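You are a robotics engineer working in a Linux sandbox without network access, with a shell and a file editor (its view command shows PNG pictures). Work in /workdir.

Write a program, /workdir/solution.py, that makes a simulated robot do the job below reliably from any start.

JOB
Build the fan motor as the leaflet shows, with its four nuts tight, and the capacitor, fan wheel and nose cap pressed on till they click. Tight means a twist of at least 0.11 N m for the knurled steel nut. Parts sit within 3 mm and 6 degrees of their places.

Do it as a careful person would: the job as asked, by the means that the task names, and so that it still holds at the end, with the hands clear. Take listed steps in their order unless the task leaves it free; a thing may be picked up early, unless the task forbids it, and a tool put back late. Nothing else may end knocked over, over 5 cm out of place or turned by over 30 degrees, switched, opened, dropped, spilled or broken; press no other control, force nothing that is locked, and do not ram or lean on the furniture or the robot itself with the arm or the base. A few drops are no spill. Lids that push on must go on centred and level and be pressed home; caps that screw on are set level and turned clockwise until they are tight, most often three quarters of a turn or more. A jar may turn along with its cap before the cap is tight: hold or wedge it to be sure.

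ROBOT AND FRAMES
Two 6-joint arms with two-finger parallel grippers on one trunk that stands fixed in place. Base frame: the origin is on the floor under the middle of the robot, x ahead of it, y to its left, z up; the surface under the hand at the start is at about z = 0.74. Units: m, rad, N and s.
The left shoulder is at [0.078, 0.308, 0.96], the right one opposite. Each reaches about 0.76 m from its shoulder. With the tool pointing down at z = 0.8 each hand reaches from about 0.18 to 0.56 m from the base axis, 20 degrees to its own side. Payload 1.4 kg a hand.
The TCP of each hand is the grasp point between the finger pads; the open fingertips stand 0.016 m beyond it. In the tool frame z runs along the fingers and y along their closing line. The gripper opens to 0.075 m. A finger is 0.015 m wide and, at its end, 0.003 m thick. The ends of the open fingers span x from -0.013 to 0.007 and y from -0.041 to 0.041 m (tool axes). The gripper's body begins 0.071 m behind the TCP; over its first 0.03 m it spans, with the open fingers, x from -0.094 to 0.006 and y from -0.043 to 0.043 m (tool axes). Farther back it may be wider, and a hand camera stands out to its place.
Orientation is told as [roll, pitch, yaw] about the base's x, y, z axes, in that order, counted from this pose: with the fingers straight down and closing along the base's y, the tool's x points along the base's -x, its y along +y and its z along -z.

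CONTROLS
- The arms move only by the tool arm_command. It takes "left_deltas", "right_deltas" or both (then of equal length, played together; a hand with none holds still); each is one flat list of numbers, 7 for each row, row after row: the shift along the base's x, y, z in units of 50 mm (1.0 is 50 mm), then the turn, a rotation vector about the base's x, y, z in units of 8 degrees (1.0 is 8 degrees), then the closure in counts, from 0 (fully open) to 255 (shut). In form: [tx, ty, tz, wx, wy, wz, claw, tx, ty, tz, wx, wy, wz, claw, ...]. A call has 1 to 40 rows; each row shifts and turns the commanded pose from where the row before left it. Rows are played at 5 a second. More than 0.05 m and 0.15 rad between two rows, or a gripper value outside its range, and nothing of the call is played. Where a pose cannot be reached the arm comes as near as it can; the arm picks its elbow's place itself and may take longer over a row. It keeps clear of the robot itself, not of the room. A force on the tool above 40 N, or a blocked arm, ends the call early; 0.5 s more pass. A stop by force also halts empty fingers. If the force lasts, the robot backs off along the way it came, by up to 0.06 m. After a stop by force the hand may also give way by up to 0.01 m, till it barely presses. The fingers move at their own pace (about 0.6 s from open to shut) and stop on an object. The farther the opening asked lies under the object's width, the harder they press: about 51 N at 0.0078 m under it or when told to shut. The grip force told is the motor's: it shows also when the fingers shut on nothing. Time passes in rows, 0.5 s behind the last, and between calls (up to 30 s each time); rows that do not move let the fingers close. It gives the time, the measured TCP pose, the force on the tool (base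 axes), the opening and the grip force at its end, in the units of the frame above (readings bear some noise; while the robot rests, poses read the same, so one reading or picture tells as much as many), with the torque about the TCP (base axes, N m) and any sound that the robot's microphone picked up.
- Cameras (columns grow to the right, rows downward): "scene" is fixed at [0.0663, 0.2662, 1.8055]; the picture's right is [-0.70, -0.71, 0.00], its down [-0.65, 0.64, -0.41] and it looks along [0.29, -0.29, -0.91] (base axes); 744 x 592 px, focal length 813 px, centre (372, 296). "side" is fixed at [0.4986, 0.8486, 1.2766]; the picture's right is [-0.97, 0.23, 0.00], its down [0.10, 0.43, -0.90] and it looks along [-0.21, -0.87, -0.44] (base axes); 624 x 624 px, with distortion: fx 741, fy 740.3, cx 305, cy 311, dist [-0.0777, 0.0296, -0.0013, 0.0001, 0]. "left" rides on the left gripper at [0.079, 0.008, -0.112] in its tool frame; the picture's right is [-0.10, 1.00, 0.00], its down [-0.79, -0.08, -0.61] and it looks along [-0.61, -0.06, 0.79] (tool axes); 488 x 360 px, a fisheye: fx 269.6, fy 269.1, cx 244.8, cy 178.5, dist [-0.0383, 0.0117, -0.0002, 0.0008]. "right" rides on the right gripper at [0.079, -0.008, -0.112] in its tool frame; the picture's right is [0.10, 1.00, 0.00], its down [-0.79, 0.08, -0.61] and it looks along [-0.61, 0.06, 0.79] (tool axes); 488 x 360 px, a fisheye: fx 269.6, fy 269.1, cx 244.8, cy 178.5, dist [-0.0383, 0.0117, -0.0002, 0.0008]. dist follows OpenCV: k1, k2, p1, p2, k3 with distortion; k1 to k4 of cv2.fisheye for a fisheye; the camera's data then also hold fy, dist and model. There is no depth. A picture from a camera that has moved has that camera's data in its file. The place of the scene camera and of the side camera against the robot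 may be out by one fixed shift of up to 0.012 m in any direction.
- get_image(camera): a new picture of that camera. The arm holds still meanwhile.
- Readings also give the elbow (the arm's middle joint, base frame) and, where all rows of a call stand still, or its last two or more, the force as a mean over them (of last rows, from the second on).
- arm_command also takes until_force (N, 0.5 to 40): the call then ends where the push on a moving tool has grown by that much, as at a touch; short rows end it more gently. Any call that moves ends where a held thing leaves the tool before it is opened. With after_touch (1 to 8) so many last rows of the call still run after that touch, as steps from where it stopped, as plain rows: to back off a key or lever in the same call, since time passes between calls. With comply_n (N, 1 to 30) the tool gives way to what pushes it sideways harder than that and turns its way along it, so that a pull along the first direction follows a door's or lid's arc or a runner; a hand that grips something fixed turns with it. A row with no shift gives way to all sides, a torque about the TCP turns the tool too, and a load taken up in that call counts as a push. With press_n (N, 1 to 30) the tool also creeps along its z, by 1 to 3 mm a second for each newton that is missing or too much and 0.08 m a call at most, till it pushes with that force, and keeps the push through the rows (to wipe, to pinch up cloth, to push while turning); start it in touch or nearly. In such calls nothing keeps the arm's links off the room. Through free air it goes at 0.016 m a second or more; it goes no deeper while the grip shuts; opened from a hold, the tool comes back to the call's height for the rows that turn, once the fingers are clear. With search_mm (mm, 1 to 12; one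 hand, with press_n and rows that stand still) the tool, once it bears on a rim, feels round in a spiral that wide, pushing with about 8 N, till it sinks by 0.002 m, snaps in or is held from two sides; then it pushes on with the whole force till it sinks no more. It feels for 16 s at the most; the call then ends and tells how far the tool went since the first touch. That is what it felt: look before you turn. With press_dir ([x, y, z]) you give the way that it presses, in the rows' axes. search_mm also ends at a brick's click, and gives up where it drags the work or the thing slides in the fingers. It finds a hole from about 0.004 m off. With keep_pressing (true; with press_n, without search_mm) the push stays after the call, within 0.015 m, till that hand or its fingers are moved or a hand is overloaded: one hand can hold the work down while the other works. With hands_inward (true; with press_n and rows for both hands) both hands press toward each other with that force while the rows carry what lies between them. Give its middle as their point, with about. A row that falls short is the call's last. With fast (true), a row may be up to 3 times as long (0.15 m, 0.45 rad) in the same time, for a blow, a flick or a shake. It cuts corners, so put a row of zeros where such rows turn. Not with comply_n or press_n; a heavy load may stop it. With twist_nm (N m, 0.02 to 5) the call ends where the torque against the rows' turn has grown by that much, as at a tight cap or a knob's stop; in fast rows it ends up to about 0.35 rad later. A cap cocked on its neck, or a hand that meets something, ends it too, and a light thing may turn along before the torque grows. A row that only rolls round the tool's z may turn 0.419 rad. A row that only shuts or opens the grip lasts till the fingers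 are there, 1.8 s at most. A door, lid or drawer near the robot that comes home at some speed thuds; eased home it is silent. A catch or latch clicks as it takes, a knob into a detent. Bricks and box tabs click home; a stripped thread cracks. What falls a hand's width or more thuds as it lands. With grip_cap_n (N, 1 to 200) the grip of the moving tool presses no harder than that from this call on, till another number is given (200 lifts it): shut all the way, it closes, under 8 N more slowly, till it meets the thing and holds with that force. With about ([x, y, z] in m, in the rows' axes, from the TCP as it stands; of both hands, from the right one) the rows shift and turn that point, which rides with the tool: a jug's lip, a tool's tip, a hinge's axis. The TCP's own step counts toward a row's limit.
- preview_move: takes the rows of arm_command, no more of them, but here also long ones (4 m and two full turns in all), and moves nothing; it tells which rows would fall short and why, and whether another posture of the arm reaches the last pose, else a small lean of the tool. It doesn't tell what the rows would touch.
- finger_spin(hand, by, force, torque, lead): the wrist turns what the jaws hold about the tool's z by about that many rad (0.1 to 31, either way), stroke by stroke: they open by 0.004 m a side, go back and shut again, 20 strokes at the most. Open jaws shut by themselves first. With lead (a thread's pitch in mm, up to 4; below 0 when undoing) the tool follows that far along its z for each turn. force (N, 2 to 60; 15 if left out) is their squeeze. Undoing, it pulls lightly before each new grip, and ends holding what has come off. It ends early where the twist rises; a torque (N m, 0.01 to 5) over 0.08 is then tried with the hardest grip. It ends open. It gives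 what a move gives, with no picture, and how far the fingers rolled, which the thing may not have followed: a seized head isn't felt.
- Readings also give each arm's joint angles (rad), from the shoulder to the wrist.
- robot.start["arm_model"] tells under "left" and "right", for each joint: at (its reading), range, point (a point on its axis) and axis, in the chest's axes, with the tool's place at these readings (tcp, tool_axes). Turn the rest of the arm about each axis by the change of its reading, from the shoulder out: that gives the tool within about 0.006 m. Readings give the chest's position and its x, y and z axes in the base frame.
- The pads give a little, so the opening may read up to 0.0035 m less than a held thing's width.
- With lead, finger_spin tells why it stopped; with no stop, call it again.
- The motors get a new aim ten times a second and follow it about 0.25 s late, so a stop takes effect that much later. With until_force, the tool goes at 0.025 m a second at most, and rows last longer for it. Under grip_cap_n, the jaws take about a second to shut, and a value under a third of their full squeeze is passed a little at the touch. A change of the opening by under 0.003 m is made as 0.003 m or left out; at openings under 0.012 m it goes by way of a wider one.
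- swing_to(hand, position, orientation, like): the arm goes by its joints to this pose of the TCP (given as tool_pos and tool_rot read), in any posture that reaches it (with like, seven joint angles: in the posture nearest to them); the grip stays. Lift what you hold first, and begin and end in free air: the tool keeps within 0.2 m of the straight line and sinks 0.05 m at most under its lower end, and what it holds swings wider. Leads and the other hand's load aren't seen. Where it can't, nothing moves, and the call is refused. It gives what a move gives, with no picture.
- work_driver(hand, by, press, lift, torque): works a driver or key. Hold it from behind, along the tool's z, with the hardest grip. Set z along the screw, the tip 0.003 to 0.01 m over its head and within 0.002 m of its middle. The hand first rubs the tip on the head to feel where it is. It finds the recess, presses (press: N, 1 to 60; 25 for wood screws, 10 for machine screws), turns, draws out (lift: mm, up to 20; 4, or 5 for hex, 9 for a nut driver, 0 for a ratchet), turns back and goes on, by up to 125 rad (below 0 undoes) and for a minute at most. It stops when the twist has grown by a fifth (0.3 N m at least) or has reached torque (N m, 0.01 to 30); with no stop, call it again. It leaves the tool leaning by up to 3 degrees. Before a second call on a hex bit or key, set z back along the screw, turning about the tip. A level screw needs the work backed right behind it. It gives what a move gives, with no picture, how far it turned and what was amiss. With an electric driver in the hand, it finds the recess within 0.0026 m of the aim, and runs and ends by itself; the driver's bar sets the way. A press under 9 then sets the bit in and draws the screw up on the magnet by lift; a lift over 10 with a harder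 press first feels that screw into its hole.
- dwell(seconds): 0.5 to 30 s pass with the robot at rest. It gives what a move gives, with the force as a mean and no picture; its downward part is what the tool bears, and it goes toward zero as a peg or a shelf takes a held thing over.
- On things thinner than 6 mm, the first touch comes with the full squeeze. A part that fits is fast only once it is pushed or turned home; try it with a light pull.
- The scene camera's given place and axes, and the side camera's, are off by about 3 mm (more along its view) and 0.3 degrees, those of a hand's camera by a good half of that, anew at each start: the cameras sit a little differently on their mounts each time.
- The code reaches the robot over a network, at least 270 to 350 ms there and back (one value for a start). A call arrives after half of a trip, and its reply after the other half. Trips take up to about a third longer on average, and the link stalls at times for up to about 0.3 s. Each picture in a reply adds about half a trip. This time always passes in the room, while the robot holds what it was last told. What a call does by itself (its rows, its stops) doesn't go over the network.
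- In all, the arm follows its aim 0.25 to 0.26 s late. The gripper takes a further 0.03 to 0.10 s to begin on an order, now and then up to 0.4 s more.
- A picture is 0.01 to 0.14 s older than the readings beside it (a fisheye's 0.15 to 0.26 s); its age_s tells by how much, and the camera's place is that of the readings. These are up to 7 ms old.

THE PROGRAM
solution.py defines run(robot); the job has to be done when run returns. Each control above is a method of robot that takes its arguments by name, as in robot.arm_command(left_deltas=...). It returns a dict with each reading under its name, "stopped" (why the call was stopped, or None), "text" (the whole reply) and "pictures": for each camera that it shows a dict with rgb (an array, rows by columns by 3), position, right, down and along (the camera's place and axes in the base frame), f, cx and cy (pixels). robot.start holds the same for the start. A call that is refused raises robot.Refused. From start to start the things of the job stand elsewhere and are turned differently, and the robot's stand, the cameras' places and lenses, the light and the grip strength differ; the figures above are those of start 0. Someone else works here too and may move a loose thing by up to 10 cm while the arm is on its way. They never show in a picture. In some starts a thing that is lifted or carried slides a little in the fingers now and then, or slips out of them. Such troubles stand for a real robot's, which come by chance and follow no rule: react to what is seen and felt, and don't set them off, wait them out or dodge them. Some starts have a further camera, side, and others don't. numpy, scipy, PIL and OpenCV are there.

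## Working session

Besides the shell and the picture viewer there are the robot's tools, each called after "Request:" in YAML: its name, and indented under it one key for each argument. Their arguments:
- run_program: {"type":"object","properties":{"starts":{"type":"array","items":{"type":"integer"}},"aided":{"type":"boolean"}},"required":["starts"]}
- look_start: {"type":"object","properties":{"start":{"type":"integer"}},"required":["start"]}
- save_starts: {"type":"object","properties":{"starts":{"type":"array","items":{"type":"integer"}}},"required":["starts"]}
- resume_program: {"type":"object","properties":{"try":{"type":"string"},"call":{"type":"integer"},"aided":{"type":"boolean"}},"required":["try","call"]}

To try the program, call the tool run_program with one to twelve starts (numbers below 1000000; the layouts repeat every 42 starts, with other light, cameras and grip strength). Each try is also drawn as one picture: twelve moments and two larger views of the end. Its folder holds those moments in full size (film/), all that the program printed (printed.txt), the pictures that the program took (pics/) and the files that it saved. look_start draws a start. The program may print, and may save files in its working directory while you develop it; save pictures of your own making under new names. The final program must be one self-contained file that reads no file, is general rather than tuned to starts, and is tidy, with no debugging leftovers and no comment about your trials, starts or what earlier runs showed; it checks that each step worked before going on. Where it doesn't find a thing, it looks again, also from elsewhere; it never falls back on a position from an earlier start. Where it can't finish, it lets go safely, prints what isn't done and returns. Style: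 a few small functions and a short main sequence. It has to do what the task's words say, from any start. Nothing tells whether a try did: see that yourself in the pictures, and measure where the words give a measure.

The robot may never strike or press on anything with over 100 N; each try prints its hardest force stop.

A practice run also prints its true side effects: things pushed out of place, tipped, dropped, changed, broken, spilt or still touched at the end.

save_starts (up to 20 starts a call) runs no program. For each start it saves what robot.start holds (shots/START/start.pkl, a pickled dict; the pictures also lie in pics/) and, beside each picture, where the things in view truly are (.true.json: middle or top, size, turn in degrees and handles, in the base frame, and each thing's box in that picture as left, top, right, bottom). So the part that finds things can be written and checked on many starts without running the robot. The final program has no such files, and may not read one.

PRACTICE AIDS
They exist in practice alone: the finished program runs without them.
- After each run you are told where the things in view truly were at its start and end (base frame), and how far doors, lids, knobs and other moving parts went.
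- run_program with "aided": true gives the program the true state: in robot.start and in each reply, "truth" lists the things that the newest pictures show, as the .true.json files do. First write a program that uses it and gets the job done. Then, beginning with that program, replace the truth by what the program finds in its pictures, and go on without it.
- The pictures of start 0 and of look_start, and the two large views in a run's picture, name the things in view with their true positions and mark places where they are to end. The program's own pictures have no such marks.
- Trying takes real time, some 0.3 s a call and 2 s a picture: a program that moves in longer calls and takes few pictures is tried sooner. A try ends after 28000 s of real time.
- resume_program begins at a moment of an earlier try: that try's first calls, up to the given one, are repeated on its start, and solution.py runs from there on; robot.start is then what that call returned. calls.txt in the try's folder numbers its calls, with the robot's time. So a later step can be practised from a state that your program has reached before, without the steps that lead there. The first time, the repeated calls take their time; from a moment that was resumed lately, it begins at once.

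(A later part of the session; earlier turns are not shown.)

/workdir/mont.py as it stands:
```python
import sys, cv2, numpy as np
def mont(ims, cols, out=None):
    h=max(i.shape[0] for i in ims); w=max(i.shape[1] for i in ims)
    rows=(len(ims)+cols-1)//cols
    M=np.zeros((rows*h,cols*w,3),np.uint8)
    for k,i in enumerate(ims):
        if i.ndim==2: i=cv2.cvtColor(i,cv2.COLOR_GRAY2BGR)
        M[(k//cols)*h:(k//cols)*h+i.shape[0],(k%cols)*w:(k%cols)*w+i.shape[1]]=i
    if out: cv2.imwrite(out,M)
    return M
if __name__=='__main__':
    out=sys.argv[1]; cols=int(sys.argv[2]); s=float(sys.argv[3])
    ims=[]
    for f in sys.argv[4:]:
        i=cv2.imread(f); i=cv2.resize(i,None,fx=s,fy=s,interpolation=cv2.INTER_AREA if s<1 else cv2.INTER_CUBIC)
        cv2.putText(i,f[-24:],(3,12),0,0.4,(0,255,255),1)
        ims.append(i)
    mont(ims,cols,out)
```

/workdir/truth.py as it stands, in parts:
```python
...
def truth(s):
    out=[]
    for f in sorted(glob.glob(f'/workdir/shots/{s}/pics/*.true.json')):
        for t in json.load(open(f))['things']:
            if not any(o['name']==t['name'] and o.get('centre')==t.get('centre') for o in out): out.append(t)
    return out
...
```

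View /workdir/v/a.png

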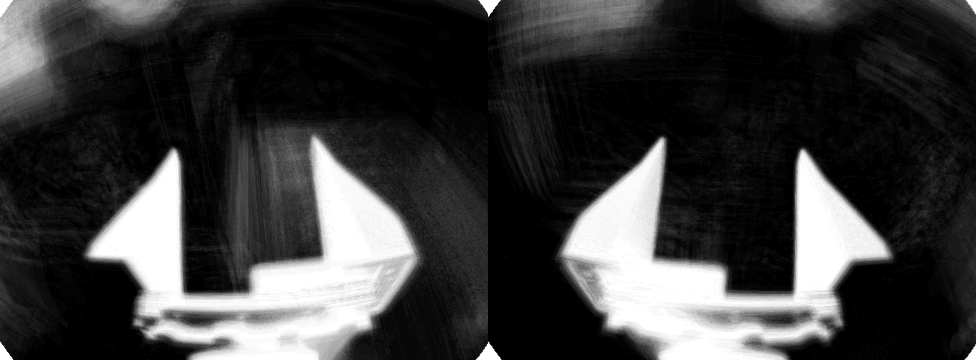

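```bash
cd /workdir && ls && wc -l src/*.py dev.py lib0.py && cat src/a_head.py src/b_shape.py src/c_vision.py dev.py
```

```text
ba0.pkl
ba0.py
cal0.py
dev.py
edge0.py
exp1.py
exp2.py
geo0.py
lib0.py
mont.py
pics
runs
shots
solution.py
src
start0
t1.py
t2.py
truth.py
v
   68 src/a_head.py
   76 src/b_shape.py
  137 src/c_vision.py
   14 dev.py
  117 lib0.py
  412 total
"""Builds the fan motor of the leaflet with two arms, guided by their hand cameras.

All places are in the bench frame: its origin lies on the mat under the motor's shaft, x points
away from the robot, y to its left, z up. Sizes of parts are written in mm, all else is in m and rad.
"""
import itertools

import cv2
import numpy as np
from scipy.spatial import ConvexHull
from scipy.spatial.transform import Rotation

MM, DEG = 1e-3, np.pi / 180
X, Y, Z = np.eye(3)
RANDOM = np.random.default_rng(0)


class Trouble(Exception):
    """A step did not work."""


# ---------------------------------------------------------------- poses

def frame(shift=(0, 0, 0), turn=(0, 0, 0)):
    """The 4 x 4 pose with this shift and this rotation vector."""
    pose = np.eye(4)
    pose[:3, :3], pose[:3, 3] = cv2.Rodrigues(np.array(turn, float))[0], shift
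    return pose


inv = np.linalg.inv


def carry(pose, points):
    return np.asarray(points) @ pose[:3, :3].T + pose[:3, 3]


def rotvec(pose):
    return Rotation.from_matrix(pose[:3, :3]).as_rotvec()


def twist(step, centre):
    """The motion that turns by step[3:] about a centre and shifts by step[:3]."""
    return frame(centre + step[:3], step[3:]) @ frame(-centre)


def gap_between(goal, pose):
    """The shift and the turn that take pose to goal."""
    return np.r_[goal[:3, 3] - pose[:3, 3], rotvec(goal @ inv(pose))]


def skew(v):
    return np.cross(np.eye(3), v)


def unit(v):
    return v / (np.linalg.norm(v, axis=-1, keepdims=True) + 1e-12)


def size(v):
    return float(np.linalg.norm(v))


def spread(across, up, tilt, spin):
    """The covariance of a pose, from its doubts in mm and degrees."""
    return np.diag(np.square([across * MM, across * MM, up * MM, tilt * DEG, tilt * DEG, spin * DEG]))


# ---------------------------------------------------------------- shapes

PLAIN, UNSEEN = (0, 0, 0), None
DARK, LIGHT = (-0.33, -0.33, -0.33), (0.33, 0.33, 0.33)
WOOD, NOT_GREEN, RED, TEAL = (1, 0, -1), (1, -1, 0), (1, -0.5, -0.5), (-1, 0.5, 0.5)


class Solid:
    """A convex body with sample points along its edges.

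    key is the way in which its colour differs from what surrounds it, so that only its outline is
    sought; with PLAIN any edge counts, with UNSEEN none.
    """

    def __init__(self, corners, key):
        self.corners, self.key = np.array(corners, float) * MM, key
        hull = ConvexHull(self.corners)
        self.planes = hull.equations[np.unique(hull.equations.round(5), axis=0, return_index=True)[1]]
        self.centre = self.corners.mean(0)
        self.radius = np.linalg.norm(self.corners - self.centre, axis=1).max()
        rows = []
        for face, (corner, others) in enumerate(zip(hull.simplices, hull.neighbors)):
            for k, other in enumerate(others):
                normals = hull.equations[[face, other], :3]
                if face < other and normals[0] @ normals[1] < 0.9999:
                    a, b = self.corners[np.delete(corner, k)]
                    count = int(np.ceil(size(b - a) / (1.5 * MM if size(b - a) < 0.2 else 4 * MM)))
                    along = (np.arange(count)[:, None] + 0.5) / count
                    rows.append(np.c_[a + along * (b - a), np.tile(np.r_[(b - a) / count, normals.ravel()], (count, 1))])
        self.edges = np.vstack(rows).reshape(-1, 4, 3)  # point, step along the edge, normals of both faces

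    def hides(self, eye, points):
        """Which of the points lie behind or in this body, seen from the eye."""
        rays = points - eye
        reach = np.clip(rays @ (self.centre - eye) / (rays * rays).sum(1), 0, 1)
        near = np.linalg.norm(eye + reach[:, None] * rays - self.centre, axis=1) < self.radius
        slope = rays[near] @ self.planes[:, :3].T + 1e-12
        meet = -(self.planes[:, :3] @ eye + self.planes[:, 3] + 0.03 * MM) / slope
        enter = np.where(slope < 0, meet, 0).max(1, initial=0)
        near[near] = enter < np.where(slope > 0, meet, 1).min(1, initial=1)
        return near

    def distance(self, points):
        return (points @ self.planes[:, :3].T + self.planes[:, 3]).max(1)


def box(xs, ys, zs, key):
    return Solid(list(itertools.product(xs, ys, zs)), key)


def lathe(profile, key, at=(0, 0)):
    """A round body about an upright axis, from its (radius, height) pairs."""
    angles = np.arange(28) * 2 * np.pi / 28
    return Solid([(at[0] + r * np.cos(a), at[1] + r * np.sin(a), z) for r, z in profile for a in angles], key)


def rod(radius, low, high, key, at=(0, 0)):
    return lathe([(radius, low), (radius, high)], key, at)


def disc(radius, height, key, at=(0, 0)):
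    """The mouth of a hole."""
    return rod(radius, height - 0.02, height + 0.02, key, at)


def hidden(bodies, eye, points):
    """Which points are hidden by the bodies, each a list of solids with its pose."""
    out = np.zeros(len(points), bool)
    for solids, pose in bodies:
        back = inv(pose)
        own_eye, own = carry(back, eye), carry(back, points)
        for solid in solids:
            out |= solid.hides(own_eye, own)
    return out


# ---------------------------------------------------------------- pictures

class View:
    """A hand camera's picture, with the camera's pose and the fingers that stand in it."""

    def __init__(self, picture, pose, fingers):
        self.lens, self.pose, self.fingers = picture, pose, fingers
        self.rgb = cv2.GaussianBlur(picture["rgb"].astype(np.float32), (0, 0), 0.6)
        self.balance()

    def balance(self):
        """Scales the colours so that the mat is a grey of 150."""
        points = np.mgrid[-0.18:0.1:0.01, -0.39:0.37:0.01, 0:1].reshape(3, -1).T
        points = points[self.shows(points)]
        points = points[~hidden(self.bodies(), self.eye, points)]
        if len(points) > 20:
            self.rgb *= (150 / np.median(self.colours(self.project(points)), axis=0)).astype(np.float32)

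    @property
    def eye(self):
        return self.pose[:3, 3]

    def bodies(self):
        return [(solids, self.pose @ pose) for solids, pose in self.fingers]

    def project(self, points):
        own, lens = (points - self.eye) @ self.pose[:3, :3], self.lens
        off = np.hypot(own[..., 0], own[..., 1]) + 1e-12
        angle = np.minimum(np.arctan2(off, own[..., 2]), 1.5)
        bent = angle * np.polyval(np.r_[lens["dist"][::-1], 1], angle ** 2)
        return own[..., :2] * (bent / off)[..., None] * [lens["f"], lens["fy"]] + [lens["cx"], lens["cy"]]

    def rays(self, pixels):
        lens = self.lens
        flat = (np.asarray(pixels, float) - [lens["cx"], lens["cy"]]) / [lens["f"], lens["fy"]]
        bent = angle = np.linalg.norm(flat, axis=-1, keepdims=True)
        for _ in range(5):
            angle = bent / np.polyval(np.r_[lens["dist"][::-1], 1], angle ** 2)
        return np.concatenate([unit(flat) * np.sin(angle), np.cos(angle)], -1) @ self.pose[:3, :3].T

    def shows(self, points):
        middle = np.array(self.rgb.shape[1::-1]) / 2
        off = self.project(points) - middle
        return (np.abs(off) < middle - 4).all(-1) & (np.linalg.norm(off, axis=-1) < 1.09 * middle[0])

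    def colours(self, pixels):
        grid = pixels.astype(np.float32).reshape(len(pixels), -1, 2)
        found = cv2.remap(self.rgb, grid, None, cv2.INTER_LINEAR, borderMode=cv2.BORDER_REPLICATE)
        return found.reshape(*pixels.shape[:-1], 3)

    def outline(self, solids, pose, others):
        """Points some 3 pixels apart on a body's visible edges, with their normals and keys."""
        solids_seen = [s for s in solids if s.key is not UNSEEN]
        edges = np.vstack([s.edges for s in solids_seen]) @ pose[:3, :3].T
        keys = np.vstack([np.tile(s.key, (len(s.edges), 1)) for s in solids_seen])
        points = edges[:, 0] + pose[:3, 3]
        facing = np.einsum("nkj,nj->nk", edges[:, 2:], self.eye - points) > 0
        crease = facing.all(1) & ((edges[:, 2] * edges[:, 3]).sum(1) < 0.6) & ~keys.any(1)
        keep = np.flatnonzero(((facing[:, 0] != facing[:, 1]) | crease) & self.shows(points))
        along = self.project(points[keep] + edges[keep, 1]) - self.project(points[keep])
        spaced = np.diff(np.cumsum(np.linalg.norm(along, axis=1)) // 3, prepend=0) > 0
        keep, along = keep[spaced], along[spaced]
        seen = ~hidden([(solids, pose)] + others + self.bodies(), self.eye, points[keep])
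        keep, normals = keep[seen], unit(along[seen]) @ [[0, 1], [-1, 0]]
        outward = self.project(points[keep] + MM * (edges[keep, 2] + edges[keep, 3])) - self.project(points[keep])
        return points[keep], normals * np.where((normals * outward).sum(1) < 0, -1, 1)[:, None], keys[keep]

    def edges_near(self, points, normals, keys, reach):
        """The strongest colour steps along each normal: their offsets in pixels and their weights."""
        steps = np.arange(-reach - 1.5, reach + 1.6, 0.5)
        lines = self.project(points)[:, None] + steps[:, None] * normals[:, None]
        sideways = (normals @ [[0, 1], [-1, 0]])[:, None]
        colour = sum(self.colours(lines + k * sideways) for k in (-1.2, 0, 1.2)) / 3
        change = colour[:, :-4] - colour[:, 4:]
        light = change.mean(2, keepdims=True)
        plain = np.sqrt(light[..., 0] ** 2 + 4 * ((change - light) ** 2).sum(2))
        strength = np.where(keys.any(1)[:, None], np.einsum("nsj,nj->ns", change, keys), plain)
        left, mid, right = strength[:, :-2], strength[:, 1:-1], strength[:, 2:]
        weight = np.where((mid >= left) & (mid > right) & (mid > 0), mid ** 2 / (mid ** 2 + 15 ** 2), 0)
        offset = steps[3:-3] + np.clip(0.25 * (left - right) / np.minimum(left - 2 * mid + right, -1e-6), -0.25, 0.25)
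        best = np.argsort(-weight, axis=1)[:, :4]
        return np.take_along_axis(offset, best, 1), np.take_along_axis(weight, best, 1)


def best_step(slopes, offsets, weights, start, tries):
    """The step, in units of its doubt, that puts most outline points on edges; with its information."""
    steps = start + RANDOM.normal(size=(tries, 6)) * (np.arange(tries) > 0)[:, None]
    offsets = offsets + (slopes @ start)[:, None]
    widest = np.clip(0.5 * np.median(np.linalg.norm(slopes, axis=1)), 1.0, 5.0) if tries > 1 else 1.0
    trust = min(0.4, 4 / np.sqrt(len(slopes)))
    squares = (slopes[:, :, None] * slopes[:, None]).reshape(-1, 36)
    for k, width in enumerate(np.r_[np.geomspace(widest, 0.7, 7), 0.6, 0.6, 0.6]):
        miss = (offsets - (steps @ slopes.T)[..., None]).astype(np.float32)
        match = weights * np.exp(-0.5 * (miss / np.float32(width)) ** 2)
        total = match.sum(2) + 0.3
        score = trust * np.log(total / 0.3).sum(1) - 0.5 * (steps ** 2).sum(1)
        keep = np.argsort(-score)[:32 - 3 * k]
        steps, miss, match, total = steps[keep], miss[keep], match[keep], total[keep]
        info = ((1 - 0.3 / total) @ squares).reshape(-1, 6, 6) * trust / width ** 2
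        pull = ((match * miss).sum(2) / total) @ slopes * trust / width ** 2 - steps
        steps = steps + np.linalg.solve(info + np.eye(6), pull[..., None])[..., 0]
    return steps[0], info[0], total[0] - 0.3


class Fit:
    """A body's pose as its edges show it, sought near a guess with this covariance about a centre.

    quality is the share of its visible outline that lies on edges, count the number of outline
    points, info the inverse covariance that the pictures alone give.
    """

    def __init__(self, views, solids, guess, doubt, others=(), centre=None, tries=300):
        centre = guess[:3, 3] if centre is None else centre
        root = np.linalg.cholesky(doubt)
        self.pose, self.step, self.info, self.quality, self.count = guess, np.zeros(6), np.zeros((6, 6)), 0.0, 0
        for first in (True, False, False):
            rows = [self.measure(view, solids, list(others), centre, root, first) for view in views]
            rows = [row for row in rows if row]
            if not rows:
                return
            slopes, offsets, weights = (np.vstack(column) for column in zip(*rows))
            step, info, match = best_step(slopes, offsets, weights, inv(root) @ self.step, tries if first else 1)
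            self.step, self.info = root @ step, inv(root).T @ info @ inv(root)
            self.pose = twist(self.step, centre) @ guess
            self.quality, self.count = float(np.minimum(match, 1).mean()), len(match)

    def measure(self, view, solids, others, centre, root, wide):
        points, normals, keys = view.outline(solids, self.pose, others)
        if len(points) < 4:
            return None
        pixels = view.project(points)
        slope = np.stack([((view.project(points + 1e-5 * a) - pixels) * normals).sum(1) / 1e-5 for a in np.eye(3)], 1)
        slopes = np.c_[slope, np.cross(points - centre - self.step[:3], slope)] @ root
        reach = np.clip(2.5 * np.percentile(np.linalg.norm(slopes, axis=1), 80) + 2, 3, 45) if wide else 3
        return (slopes, *view.edges_near(points, normals, keys, round(reach)))


import glob, pickle, sys, time
from mont import mont
for f in sorted(glob.glob('/workdir/src/*.py')): exec(compile(open(f).read(),f,'exec'),globals())
def campose(c):
    T=np.eye(4); T[:3,:3]=Rotation.from_matrix(np.array([c['right'],c['down'],c['along']]).T).as_matrix(); T[:3,3]=c['position']; return T
def draw(view,bodies,s=2,crop=None,others=[],flip=True):
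    im=cv2.resize(np.ascontiguousarray(view.lens['rgb'][...,::-1]),None,fx=s,fy=s,interpolation=cv2.INTER_CUBIC)
    for n,(solids,pose) in enumerate(bodies):
        P,N,K=view.outline(solids,pose,others)
        for p in view.project(P): cv2.circle(im,(int(((p[0]+.5)*s-.5)*16),int(((p[1]+.5)*s-.5)*16)),12,[(255,0,255),(0,255,0),(255,255,0),(0,0,255)][n%4],-1,cv2.LINE_AA,4)
    if crop is not None:
        (u,v),w,h=view.project(np.array(crop[0])),crop[1],crop[2]
        u=int(np.clip(u,w,488-w)); v=int(np.clip(v,h,360-h)); im=im[int((v-h)*s):int((v+h)*s),int((u-w)*s):int((u+w)*s)]
    return np.ascontiguousarray(im[::-1,::-1]) if flip else im
```

```bash
cd /workdir && cat lib0.py && cat truth.py && cat mont.py && cat cal0.py
```

```text
import numpy as np, cv2, pickle
from scipy.spatial.transform import Rotation as Rot
DOWN=np.diag([-1.,1,-1])
def rv(v): return Rot.from_rotvec(v).as_matrix()
def lg(R): return Rot.from_matrix(R).as_rotvec()
def rpy2R(r): return Rot.from_euler('xyz',r).as_matrix()@DOWN
def R2rpy(R): return Rot.from_matrix(R@DOWN).as_euler('xyz')
def tool(yaw,lean=0.,roll=0.):
    "yaw about z; lean>0: fingers point forward (away from camera side)"
    return rv([0,0,yaw])@rv([0,-lean,0])@rv([roll,0,0])@DOWN
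class Kin:
    def __init__(s,start,side):
        m=start['arm_model'][side]; k=[0,1,3,4,5,6]
        c=np.array(start['chest position'])
        s.at=np.array(m['at'])[k]; s.rng=np.array(m['range'])[k]
        s.pt=np.array(m['point'])[k]+c; s.ax=np.array(m['axis'])[k]; s.ax/=np.linalg.norm(s.ax,axis=1)[:,None]
        s.tcp=np.array(m['tcp'])+c; s.R=Rot.from_matrix(np.array(m['tool_axes']).T).as_matrix()
    def fk(s,q):
        R=np.eye(3); t=np.zeros(3); P=[];A=[]
        for i in range(6):
            P.append(R@s.pt[i]+t); A.append(R@s.ax[i])
            Q=cv2.Rodrigues(s.ax[i]*(q[i]-s.at[i]))[0]
            t=t+R@(s.pt[i]-Q@s.pt[i]); R=R@Q
        p=R@s.tcp+t; A=np.array(A);P=np.array(P)
        J=np.vstack([np.cross(A,p-P).T,A.T])
        return p,R@s.R,J,P
    def ik(s,p,R,q=None):
        q=s.at.copy() if q is None else np.array(q,float)
        for i in range(60):
            a,B,J,_=s.fk(q)
            e=np.r_[p-a,0.3*cv2.Rodrigues(R@B.T)[0].ravel()]; J[3:]*=0.3
            n=np.linalg.norm(e)
            if n<1e-5: break
            d=np.linalg.solve(J.T@J+(1e-5+0.02*n*n)*np.eye(6),J.T@e)
            q=np.clip(q+d/max(1,abs(d).max()/0.4),s.rng[:,0],s.rng[:,1])
        return q,n
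class Arm:
    def __init__(s,robot,side):
        s.robot=robot; s.side=side; s.kin=Kin(robot.start,side); s.claw=0
        s.read(robot.start); s.cq=s.kin.at.copy(); s.cp,s.cR=s.kin.fk(s.cq)[:2]
    def read(s,r):
        h=s.side; s.r=r
        s.p=np.array(r[h+'_tool_pos']); s.R=rpy2R(r[h+'_tool_rot']); s.q=np.array(r[h+'_joint angles'])[[0,1,3,4,5,6]]
        s.f=np.array(r[h+'_force']); s.m=np.array(r[h+'_moment']); s.gap=r[h+'_finger_gap']
    def rows(s,p,R,step=0.04,turn=0.12,hold=0):
        d=np.array(p)-s.cp; w=lg(R@s.cR.T)
        n=int(max(1,np.ceil(np.linalg.norm(d)/step),np.ceil(np.linalg.norm(w)/turn)))
        s.cp=np.array(p,float); s.cR=R
        return [list(d/n/0.05)+list(w/n/np.radians(8))+[s.claw]]*n+[[0]*6+[s.claw]]*hold
    def rowsq(s,q,step=0.04,turn=0.12,hold=0):
        q0=s.cq.copy(); n=1
        while True:
            P=[s.kin.fk(q0+(q-q0)*k/n)[:2] for k in range(n+1)]
            if all(np.linalg.norm(a[0]-b[0])<=step and np.linalg.norm(lg(a[1]@b[1].T))<=turn for a,b in zip(P,P[1:])): break
            n+=1
        rows=[]
        for p,R in P[1:]: rows+=s.rows(p,R,0.05,0.15)
        s.cq=np.array(q)
        return rows+[[0]*6+[s.claw]]*hold
    def lifted(s,q,z):
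        p,R=s.kin.fk(q)[:2]
        if p[2]>=z: return q
        out=np.array([p[0]-0.06,p[1]-s.kin.pt[0][1],0]); out/=np.linalg.norm(out)
        for k in range(12):
            qq,e=s.kin.ik(np.r_[p[:2],z],rv(np.cross(out,[0,0,1])*0.06*k)@R,q)
            if e<1e-4 and (qq-s.kin.rng[:,0]>0.06).all() and (s.kin.rng[:,1]-qq>0.06).all() and qq[2]>0.3: return qq
        return None
    def play(s,rows,**k):
        for i in range(0,len(rows),40):
            r=s.robot.arm_command(**{s.side+'_deltas':[float(x) for row in rows[i:i+40] for x in row]},**k)
            s.read(r)
            if r['stopped']: print('stopped',r['stopped']); break
        return r
    def go(s,p,R,step=0.04,turn=0.12,hold=0,**k):
        return s.play(s.rows(p,R,step,turn,hold),**k)
    def pic(s):
        return s.robot.get_image(camera=s.side)['pictures'][s.side]
    def err(s):
        return 'dp %s dr %s f %s m %s'%(np.round((s.p-s.cp)*1000,1),np.round(np.degrees(lg(s.R@s.cR.T)),2),s.f,s.m)
def camR(c): return np.array([c['right'],c['down'],c['along']]).T
def proj(c,X,R=None,t=None):
    R=camR(c) if R is None else R; t=np.array(c['position']) if t is None else t
    Y=(np.atleast_2d(X)-t)@R
    if c.get('model')=='fisheye':
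        r=np.hypot(Y[:,0],Y[:,1])+1e-12; th=np.arctan2(r,Y[:,2]); k=c['dist']; t2=th*th
        s=th*(1+t2*(k[0]+t2*(k[1]+t2*(k[2]+t2*k[3]))))/r
        return np.c_[c['cx']+c['f']*Y[:,0]*s,c['cy']+c['fy']*Y[:,1]*s]
    x=Y[:,0]/Y[:,2];y=Y[:,1]/Y[:,2]
    if 'dist' in c:
        k1,k2,p1,p2,k3=c['dist'];r2=x*x+y*y;g=1+r2*(k1+r2*(k2+r2*k3))
        x,y=x*g+2*p1*x*y+p2*(r2+2*x*x),y*g+p1*(r2+2*y*y)+2*p2*x*y
    return np.c_[c['cx']+c['f']*x,c['cy']+c.get('fy',c['f'])*y]
def ray(c,uv,R=None):
    R=camR(c) if R is None else R
    uv=np.atleast_2d(np.array(uv,float)); x=(uv[:,0]-c['cx'])/c['f'];y=(uv[:,1]-c['cy'])/c.get('fy',c['f'])
    if c.get('model')=='fisheye':
        d=np.hypot(x,y)+1e-12; th=d.copy(); k=c['dist']
        for i in range(8):
            t2=th*th; th=d/(1+t2*(k[0]+t2*(k[1]+t2*(k[2]+t2*k[3]))))
        Y=np.c_[x/d*np.sin(th),y/d*np.sin(th),np.cos(th)]
    else:
        if 'dist' in c:
            u=cv2.undistortPoints(np.c_[x,y][:,None],np.eye(3),np.array(c['dist']))[:,0]; x,y=u.T
        Y=np.c_[x,y,np.ones_like(x)]; Y/=np.linalg.norm(Y,axis=1)[:,None]
    return Y@R.T
def onplane(c,uv,z,R=None,t=None):
    d=ray(c,uv,R); t=np.array(c['position']) if t is None else t
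    return t+d*((z-t[2])/d[:,2])[:,None]
def ortho(c,x0,x1,y0,y1,z,res,R=None,t=None):
    "x up, y left"
    xs=np.arange(x1,x0,-res); ys=np.arange(y1,y0,-res)
    X,Y=np.meshgrid(xs,ys,indexing='ij')
    uv=proj(c,np.c_[X.ravel(),Y.ravel(),np.full(X.size,z)],R,t).astype(np.float32).reshape(len(xs),len(ys),2)
    return cv2.remap(c['rgb'],uv[...,0],uv[...,1],cv2.INTER_CUBIC)
def loadpic(path):
    import json
    c=json.load(open(path[:-4]+'.json')); c['rgb']=cv2.imread(path)[...,::-1].copy(); return c
import json,glob,pickle,numpy as np
def truth(s):
    out=[]
    for f in sorted(glob.glob(f'/workdir/shots/{s}/pics/*.true.json')):
        for t in json.load(open(f))['things']:
            if not any(o['name']==t['name'] and o.get('centre')==t.get('centre') for o in out): out.append(t)
    return out
def start(s): return pickle.load(open(f'/workdir/shots/{s}/start.pkl','rb'))
import sys, cv2, numpy as np
def mont(ims, cols, out=None):
    h=max(i.shape[0] for i in ims); w=max(i.shape[1] for i in ims)
    rows=(len(ims)+cols-1)//cols
    M=np.zeros((rows*h,cols*w,3),np.uint8)
    for k,i in enumerate(ims):
        if i.ndim==2: i=cv2.cvtColor(i,cv2.COLOR_GRAY2BGR)
        M[(k//cols)*h:(k//cols)*h+i.shape[0],(k%cols)*w:(k%cols)*w+i.shape[1]]=i
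    if out: cv2.imwrite(out,M)
    return M
if __name__=='__main__':
    out=sys.argv[1]; cols=int(sys.argv[2]); s=float(sys.argv[3])
    ims=[]
    for f in sys.argv[4:]:
        i=cv2.imread(f); i=cv2.resize(i,None,fx=s,fy=s,interpolation=cv2.INTER_AREA if s<1 else cv2.INTER_CUBIC)
        cv2.putText(i,f[-24:],(3,12),0,0.4,(0,255,255),1)
        ims.append(i)
    mont(ims,cols,out)
from geo0 import *
from truth import start
from scipy.optimize import least_squares
P=pickle.load(open('runs/006_start0/pics.pkl','rb')); g,pose=pickle.load(open('ba0.pkl','rb'))
B=np.array([0.439,-0.01,0.751]); st=start(0)
def grav(k,q):
    p,R,J,PP=k.fk(q); A=J[3:].T
    coms=[(1,(PP[1]+PP[2])/2,1.4),(2,(PP[2]+PP[3])/2,1.0),(3,(PP[3]+PP[4])/2,0.45),(4,PP[5],0.35),(5,p+R@[-0.04,0,-0.09],0.6)]
    return np.array([sum(m*np.cross(c-PP[j],[0,0,-9.81])@A[j] for i,c,m in coms if i>=j) for j in range(6)])
for h in ('right','left'):
    k=Kin(st,h); idx=[i for i in pose if P[i][6]==h and i not in (22,9,41,8,46)]
    Rm=Rot.from_matrix([P[i][4].T@camR(P[i][1]) for i in idx]).mean().as_matrix(); tm=np.mean([P[i][4].T@(P[i][1]['position']-P[i][3]) for i in idx],0)
    for mode in ('off','off+grav','off+grav+base'):
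        def res(x,show=False):
            out=[]
            for i in idx:
                q=P[i][2]; dq=x[:6]+(x[12:18]*grav(k,q) if 'grav' in mode else 0)
                p0,R0=k.fk(q)[:2]; p,R=k.fk(q+dq)[:2]
                c=P[i][1]; E=R@R0.T
                Rc=E@camR(c)@rv(x[6:9]); tc=p+E@(c['position']-p0)+R@x[9:12]
                if 'base' in mode: Rb=rv(x[21:24]); Rc=Rb@Rc; tc=B+Rb@(tc-B)+x[18:21]
                Rt,tt=pose[i]; tt=tt+B
                e=np.r_[(tt+Rt[:,2]*0.14-tc-Rc[:,2]*0.14)*1000,np.degrees(lg(Rt@Rc.T))*3]; out.append(e)
                if show: print(i,P[i][0],np.round(e[:3],1),np.round(e[3:]/3,2), np.round(grav(k,q),1))
            return np.r_[np.ravel(out),x[:6]/0.05,x[6:9]/0.003,x[9:12]/0.0015,x[12:18]/0.02,x[18:21]/0.005,x[21:24]/0.01]
        r=least_squares(res,np.zeros(24),x_scale=1e-3,loss='soft_l1')
        e=r.fun[:6*len(idx)].reshape(-1,6)
        print(h,mode,'rms',np.round(np.sqrt((e**2).mean(0))/[1,1,1,3,3,3],2),'\n  off',np.round(np.degrees(r.x[:6]),2),'cam',np.round(np.degrees(r.x[6:9]),2),np.round(r.x[9:12]*1000,1),'grav',np.round(np.degrees(r.x[12:18]),2),'base',np.round(r.x[18:21]*1000,1),np.round(np.degrees(r.x[21:]),2))
    res(r.x,True)
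```

View /workdir/start0/pics/000_scene.png

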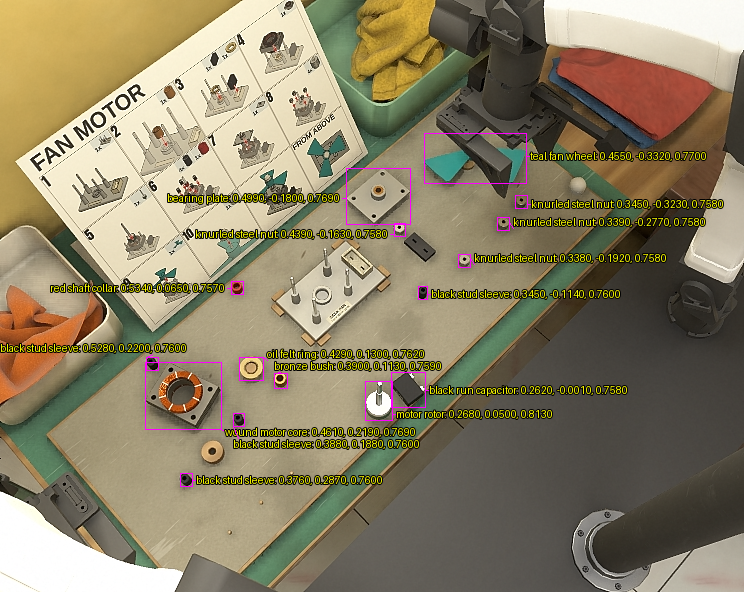

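```bash
cd /workdir && cat geo0.py && cat exp1.py && ls v | head -80 && python3 -c "
from truth import *
for t in truth(0): print(t)
"
```

```text
from edge0 import *
G0=dict(mx0=-0.195,mx1=0.115,my0=-0.41,my1=0.39,mz=-0.011,rim=0.002,
 bx=0.042,by0=-0.09,by1=0.05,bz=0.008,kg=0.0005,kw=0.008,kl=0.02,ko=0.0,kz=0.004,
 sx=0.021,sy=0.03,pr=0.005,pz=0.031,sr=0.0025,sz=0.075,er=0.0135,ei=0.0085,ez=0.014,
 cx=0.023,cy0=-0.083,cy1=-0.061,cz=0.024,cw=0.003,
 fx=-0.01,fy=0.14,px=0.06,py=-0.17,pt=0.013,hx=-0.04,hy=-0.155,hl=0.022,hw=0.011,hz=0.007,wx=-0.06,wy=0.25,wr=0.014,wz=0.012,
 lx0=-0.04,lx1=-0.029,ly=0.02)
def world(g):
    from types import SimpleNamespace as NS
    g=NS(**g); W=[('box',g.mx0,g.mx1,g.my0,g.my1,g.mz,0,'tbo'),('box',g.mx0+g.rim,g.mx1-g.rim,g.my0+g.rim,g.my1-g.rim,0,0,'t'),
      ('box',-g.bx,g.bx,g.by0,g.by1,0,g.bz,'o')]
    for s in (-1,1):
        for y,t in ((g.by0,-1),(g.by1,1)):
            W.append(('box',*sorted((s*(g.bx+g.kg),s*(g.bx+g.kg+g.kw))),*sorted((y-t*g.ko,y-t*(g.ko+g.kl))),0,g.kz,'tbso'))
            W.append(('box',*sorted((s*(g.bx-g.ko),s*(g.bx-g.ko-g.kl))),*sorted((y+t*g.kg,y+t*(g.kg+g.kw))),0,g.kz,'tbso'))
            W.append(('cyl',s*g.sx,t*g.sy,g.pr,g.bz,g.pz,'tbso')); W.append(('cyl',s*g.sx,t*g.sy,g.sr,g.pz,g.sz,'tso'))
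    W+=[('cyl',0,0,g.er,g.bz,g.ez,'tbso'),('cyl',0,0,g.ei,g.ez,g.ez,'t'),('box',-g.cx,g.cx,g.cy0,g.cy1,g.bz,g.cz,'tbso'),('box',-g.cx+g.cw,g.cx-g.cw,g.cy0+g.cw,g.cy1-g.cw,g.cz,g.cz,'t'),
      ('cyl',g.fx,g.fy,0.0155,0.008,0.014,'tbso'),('box',g.px-0.029,g.px+0.029,g.py-0.038,g.py+0.038,0.010,g.pt,'tbo'),
      ('box',g.hx-g.hl,g.hx+g.hl,g.hy-g.hw,g.hy+g.hw,0,g.hz,'tbso'),('cyl',g.wx,g.wy,g.wr,0,g.wz,'tbso'),('box',g.lx0,g.lx1,-g.ly,g.ly,g.bz,g.bz,'t')]
    return W
def look(a,target,yaw,lean,off=(0.01,0,0.05),tag=''):
    R=tool(np.radians(yaw),np.radians(lean)); p=np.array(target)-R@np.array(off)
    q,e=a.kin.ik(p,R,a.q)
    if e>1e-4 or abs(q[3])>1.46 or q[2]<0.3 or abs(q[5])>2: print('unreach',tag,yaw,lean,e); return
    u=a.lifted(a.cq,0.92); v=a.lifted(q,0.92)
    if u is None or v is None: print('nolift'); return
    a.play(a.rowsq(u)+a.rowsq(v)+a.rowsq(q,hold=2)); c=a.pic(); PICS.append((tag,c,a.q,a.p,a.R,a.cq,a.side)); print(len(PICS)-1,tag,yaw,lean,a.err(),np.round(a.q-a.cq,3))
PICS=[]
def run(robot):
    R=Arm(robot,'right'); L=Arm(robot,'left')
    B=[0.449,-0.01,0.79]
    for yaw,lean in ((0,15),(30,15),(60,15),(90,10),(115,15),(-30,15),(-60,10),(30,35),(0,45),(60,45),(35,60)):
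        look(R,B,yaw,lean,(0.012,0,0.07),'base')
    for y in (-0.11,-0.01,0.08):
        for x,z in ((0.60,0.79),(0.625,0.85),(0.65,0.91)):
            look(R,[x,y,z],20,62,(0.0,0,0.05),'leaf')
    for yaw,lean in ((0,0),(0,40),(60,55)):
        look(R,[0.499,-0.18,0.77],yaw,lean,(0.012,0,0.05),'plate')
        look(R,[0.455,-0.332,0.77],yaw,lean,(0.012,0,0.06),'fan')
    for yaw,lean in ((0,0),(30,30),(60,55)):
        look(R,[0.306,-0.404,0.76],yaw-40,lean,(0.012,0,0.04),'nose')
    for yaw,lean in ((0,0),(30,30),(60,55)):
        look(R,[0.338,-0.192,0.76],yaw,lean,(0.012,0,0.04),'nut')
    for yaw,lean in ((60,20),(90,35),(60,55)):
        look(R,[0.262,-0.02,0.76],yaw,lean,(0.012,0,0.06),'cap')
    R.play(R.rowsq(R.lifted(R.cq,0.95))+R.rowsq(R.kin.at))
    for yaw,lean in ((0,15),(-30,15),(-60,15),(-90,10),(30,15),(-35,40),(-35,60)):
        look(L,B,yaw,lean,(0.012,0,0.07),'base')
    for yaw,lean in ((0,0),(-30,30),(-60,55)):
        look(L,[0.461,0.219,0.77],yaw,lean,(0.012,0,0.05),'core')
        look(L,[0.41,0.12,0.76],yaw,lean,(0.012,0,0.05),'felt')
    for yaw,lean in ((-60,30),(-60,55)):
        look(L,[0.268,0.05,0.80],yaw,lean,(0.02,0,0.09),'rotor')
    pickle.dump(PICS,open('pics.pkl','wb'))
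a.png
b.png
m_left.png
m_right.png
{'name': 'bronze bush', 'centre': [0.39, 0.113, 0.759], 'size': [0.016, 0.016, 0.016], 'yaw': -14.0, 'tilt': 0, 'foot_top_z': [0.751, 0.767], 'box': [69, 168, 81, 181]}
{'name': 'oil felt ring', 'centre': [0.429, 0.13, 0.762], 'size': [0.031, 0.031, 0.006], 'yaw': -90.0, 'tilt': 0, 'foot_top_z': [0.759, 0.765], 'box': [82, 184, 98, 201]}
{'name': 'wound motor core', 'centre': [0.461, 0.219, 0.769], 'size': [0.076, 0.058, 0.036], 'yaw': -161.0, 'tilt': 0, 'foot_top_z': [0.751, 0.787], 'box': [109, 181, 144, 213]}
{'name': 'motor rotor', 'centre': [0.268, 0.05, 0.813], 'size': [0.034, 0.034, 0.124], 'yaw': -2.0, 'tilt': 0, 'foot_top_z': [0.751, 0.875], 'box': [-21, 109, 30, 154]}
{'name': 'red shaft collar', 'centre': [0.534, 0.065, 0.757], 'size': [0.015, 0.015, 0.013], 'yaw': -142.0, 'tilt': 0, 'foot_top_z': [0.751, 0.764], 'box': [84, 229, 94, 239]}
{'name': 'black stud sleeve', 'centre': [0.376, 0.287, 0.76], 'size': [0.012, 0.012, 0.018], 'yaw': 177.0, 'tilt': 0, 'foot_top_z': [0.751, 0.769], 'box': [156, 148, 167, 161]}
{'name': 'black stud sleeve', 'centre': [0.388, 0.188, 0.76], 'size': [0.012, 0.012, 0.018], 'yaw': 121.0, 'tilt': 0, 'foot_top_z': [0.751, 0.769], 'box': [102, 163, 113, 175]}
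{'name': 'black stud sleeve', 'centre': [0.528, 0.22, 0.76], 'size': [0.012, 0.012, 0.018], 'yaw': -109.0, 'tilt': 0, 'foot_top_z': [0.751, 0.769]}
{'name': 'black stud sleeve', 'centre': [0.345, -0.114, 0.76], 'size': [0.012, 0.012, 0.018], 'yaw': 4.0, 'tilt': 0, 'foot_top_z': [0.751, 0.769], 'box': [-7, 163, 2, 173]}
{'name': 'bearing plate', 'centre': [0.499, -0.18, 0.769], 'size': [0.076, 0.058, 0.016], 'yaw': -90.0, 'tilt': 0, 'foot_top_z': [0.761, 0.777], 'box': [1, 212, 29, 236]}
{'name': 'knurled steel nut', 'centre': [0.439, -0.163, 0.758], 'size': [0.015, 0.015, 0.014], 'yaw': -180.0, 'tilt': 0, 'foot_top_z': [0.751, 0.765], 'box': [3, 200, 10, 208]}
{'name': 'knurled steel nut', 'centre': [0.338, -0.192, 0.758], 'size': [0.015, 0.015, 0.014], 'yaw': -153.0, 'tilt': 0, 'foot_top_z': [0.751, 0.765], 'box': [-22, 165, -15, 174]}
{'name': 'knurled steel nut', 'centre': [0.339, -0.277, 0.758], 'size': [0.015, 0.015, 0.014], 'yaw': -167.0, 'tilt': 0, 'foot_top_z': [0.751, 0.765], 'box': [-35, 170, -28, 178]}
{'name': 'knurled steel nut', 'centre': [0.345, -0.323, 0.758], 'size': [0.015, 0.015, 0.014], 'yaw': 122.0, 'tilt': 0, 'foot_top_z': [0.751, 0.765], 'box': [-40, 174, -34, 182]}
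{'name': 'black run capacitor', 'centre': [0.262, -0.001, 0.758], 'size': [0.015, 0.037, 0.033], 'yaw': -169.0, 'tilt': 90, 'foot_top_z': [0.751, 0.766], 'box': [-1, 108, 15, 130]}
{'name': 'teal fan wheel', 'centre': [0.455, -0.332, 0.77], 'size': [0.135, 0.154, 0.026], 'yaw': 81.0, 'tilt': 5, 'foot_top_z': [0.75, 0.79], 'box': [-39, 187, -2, 235]}
```

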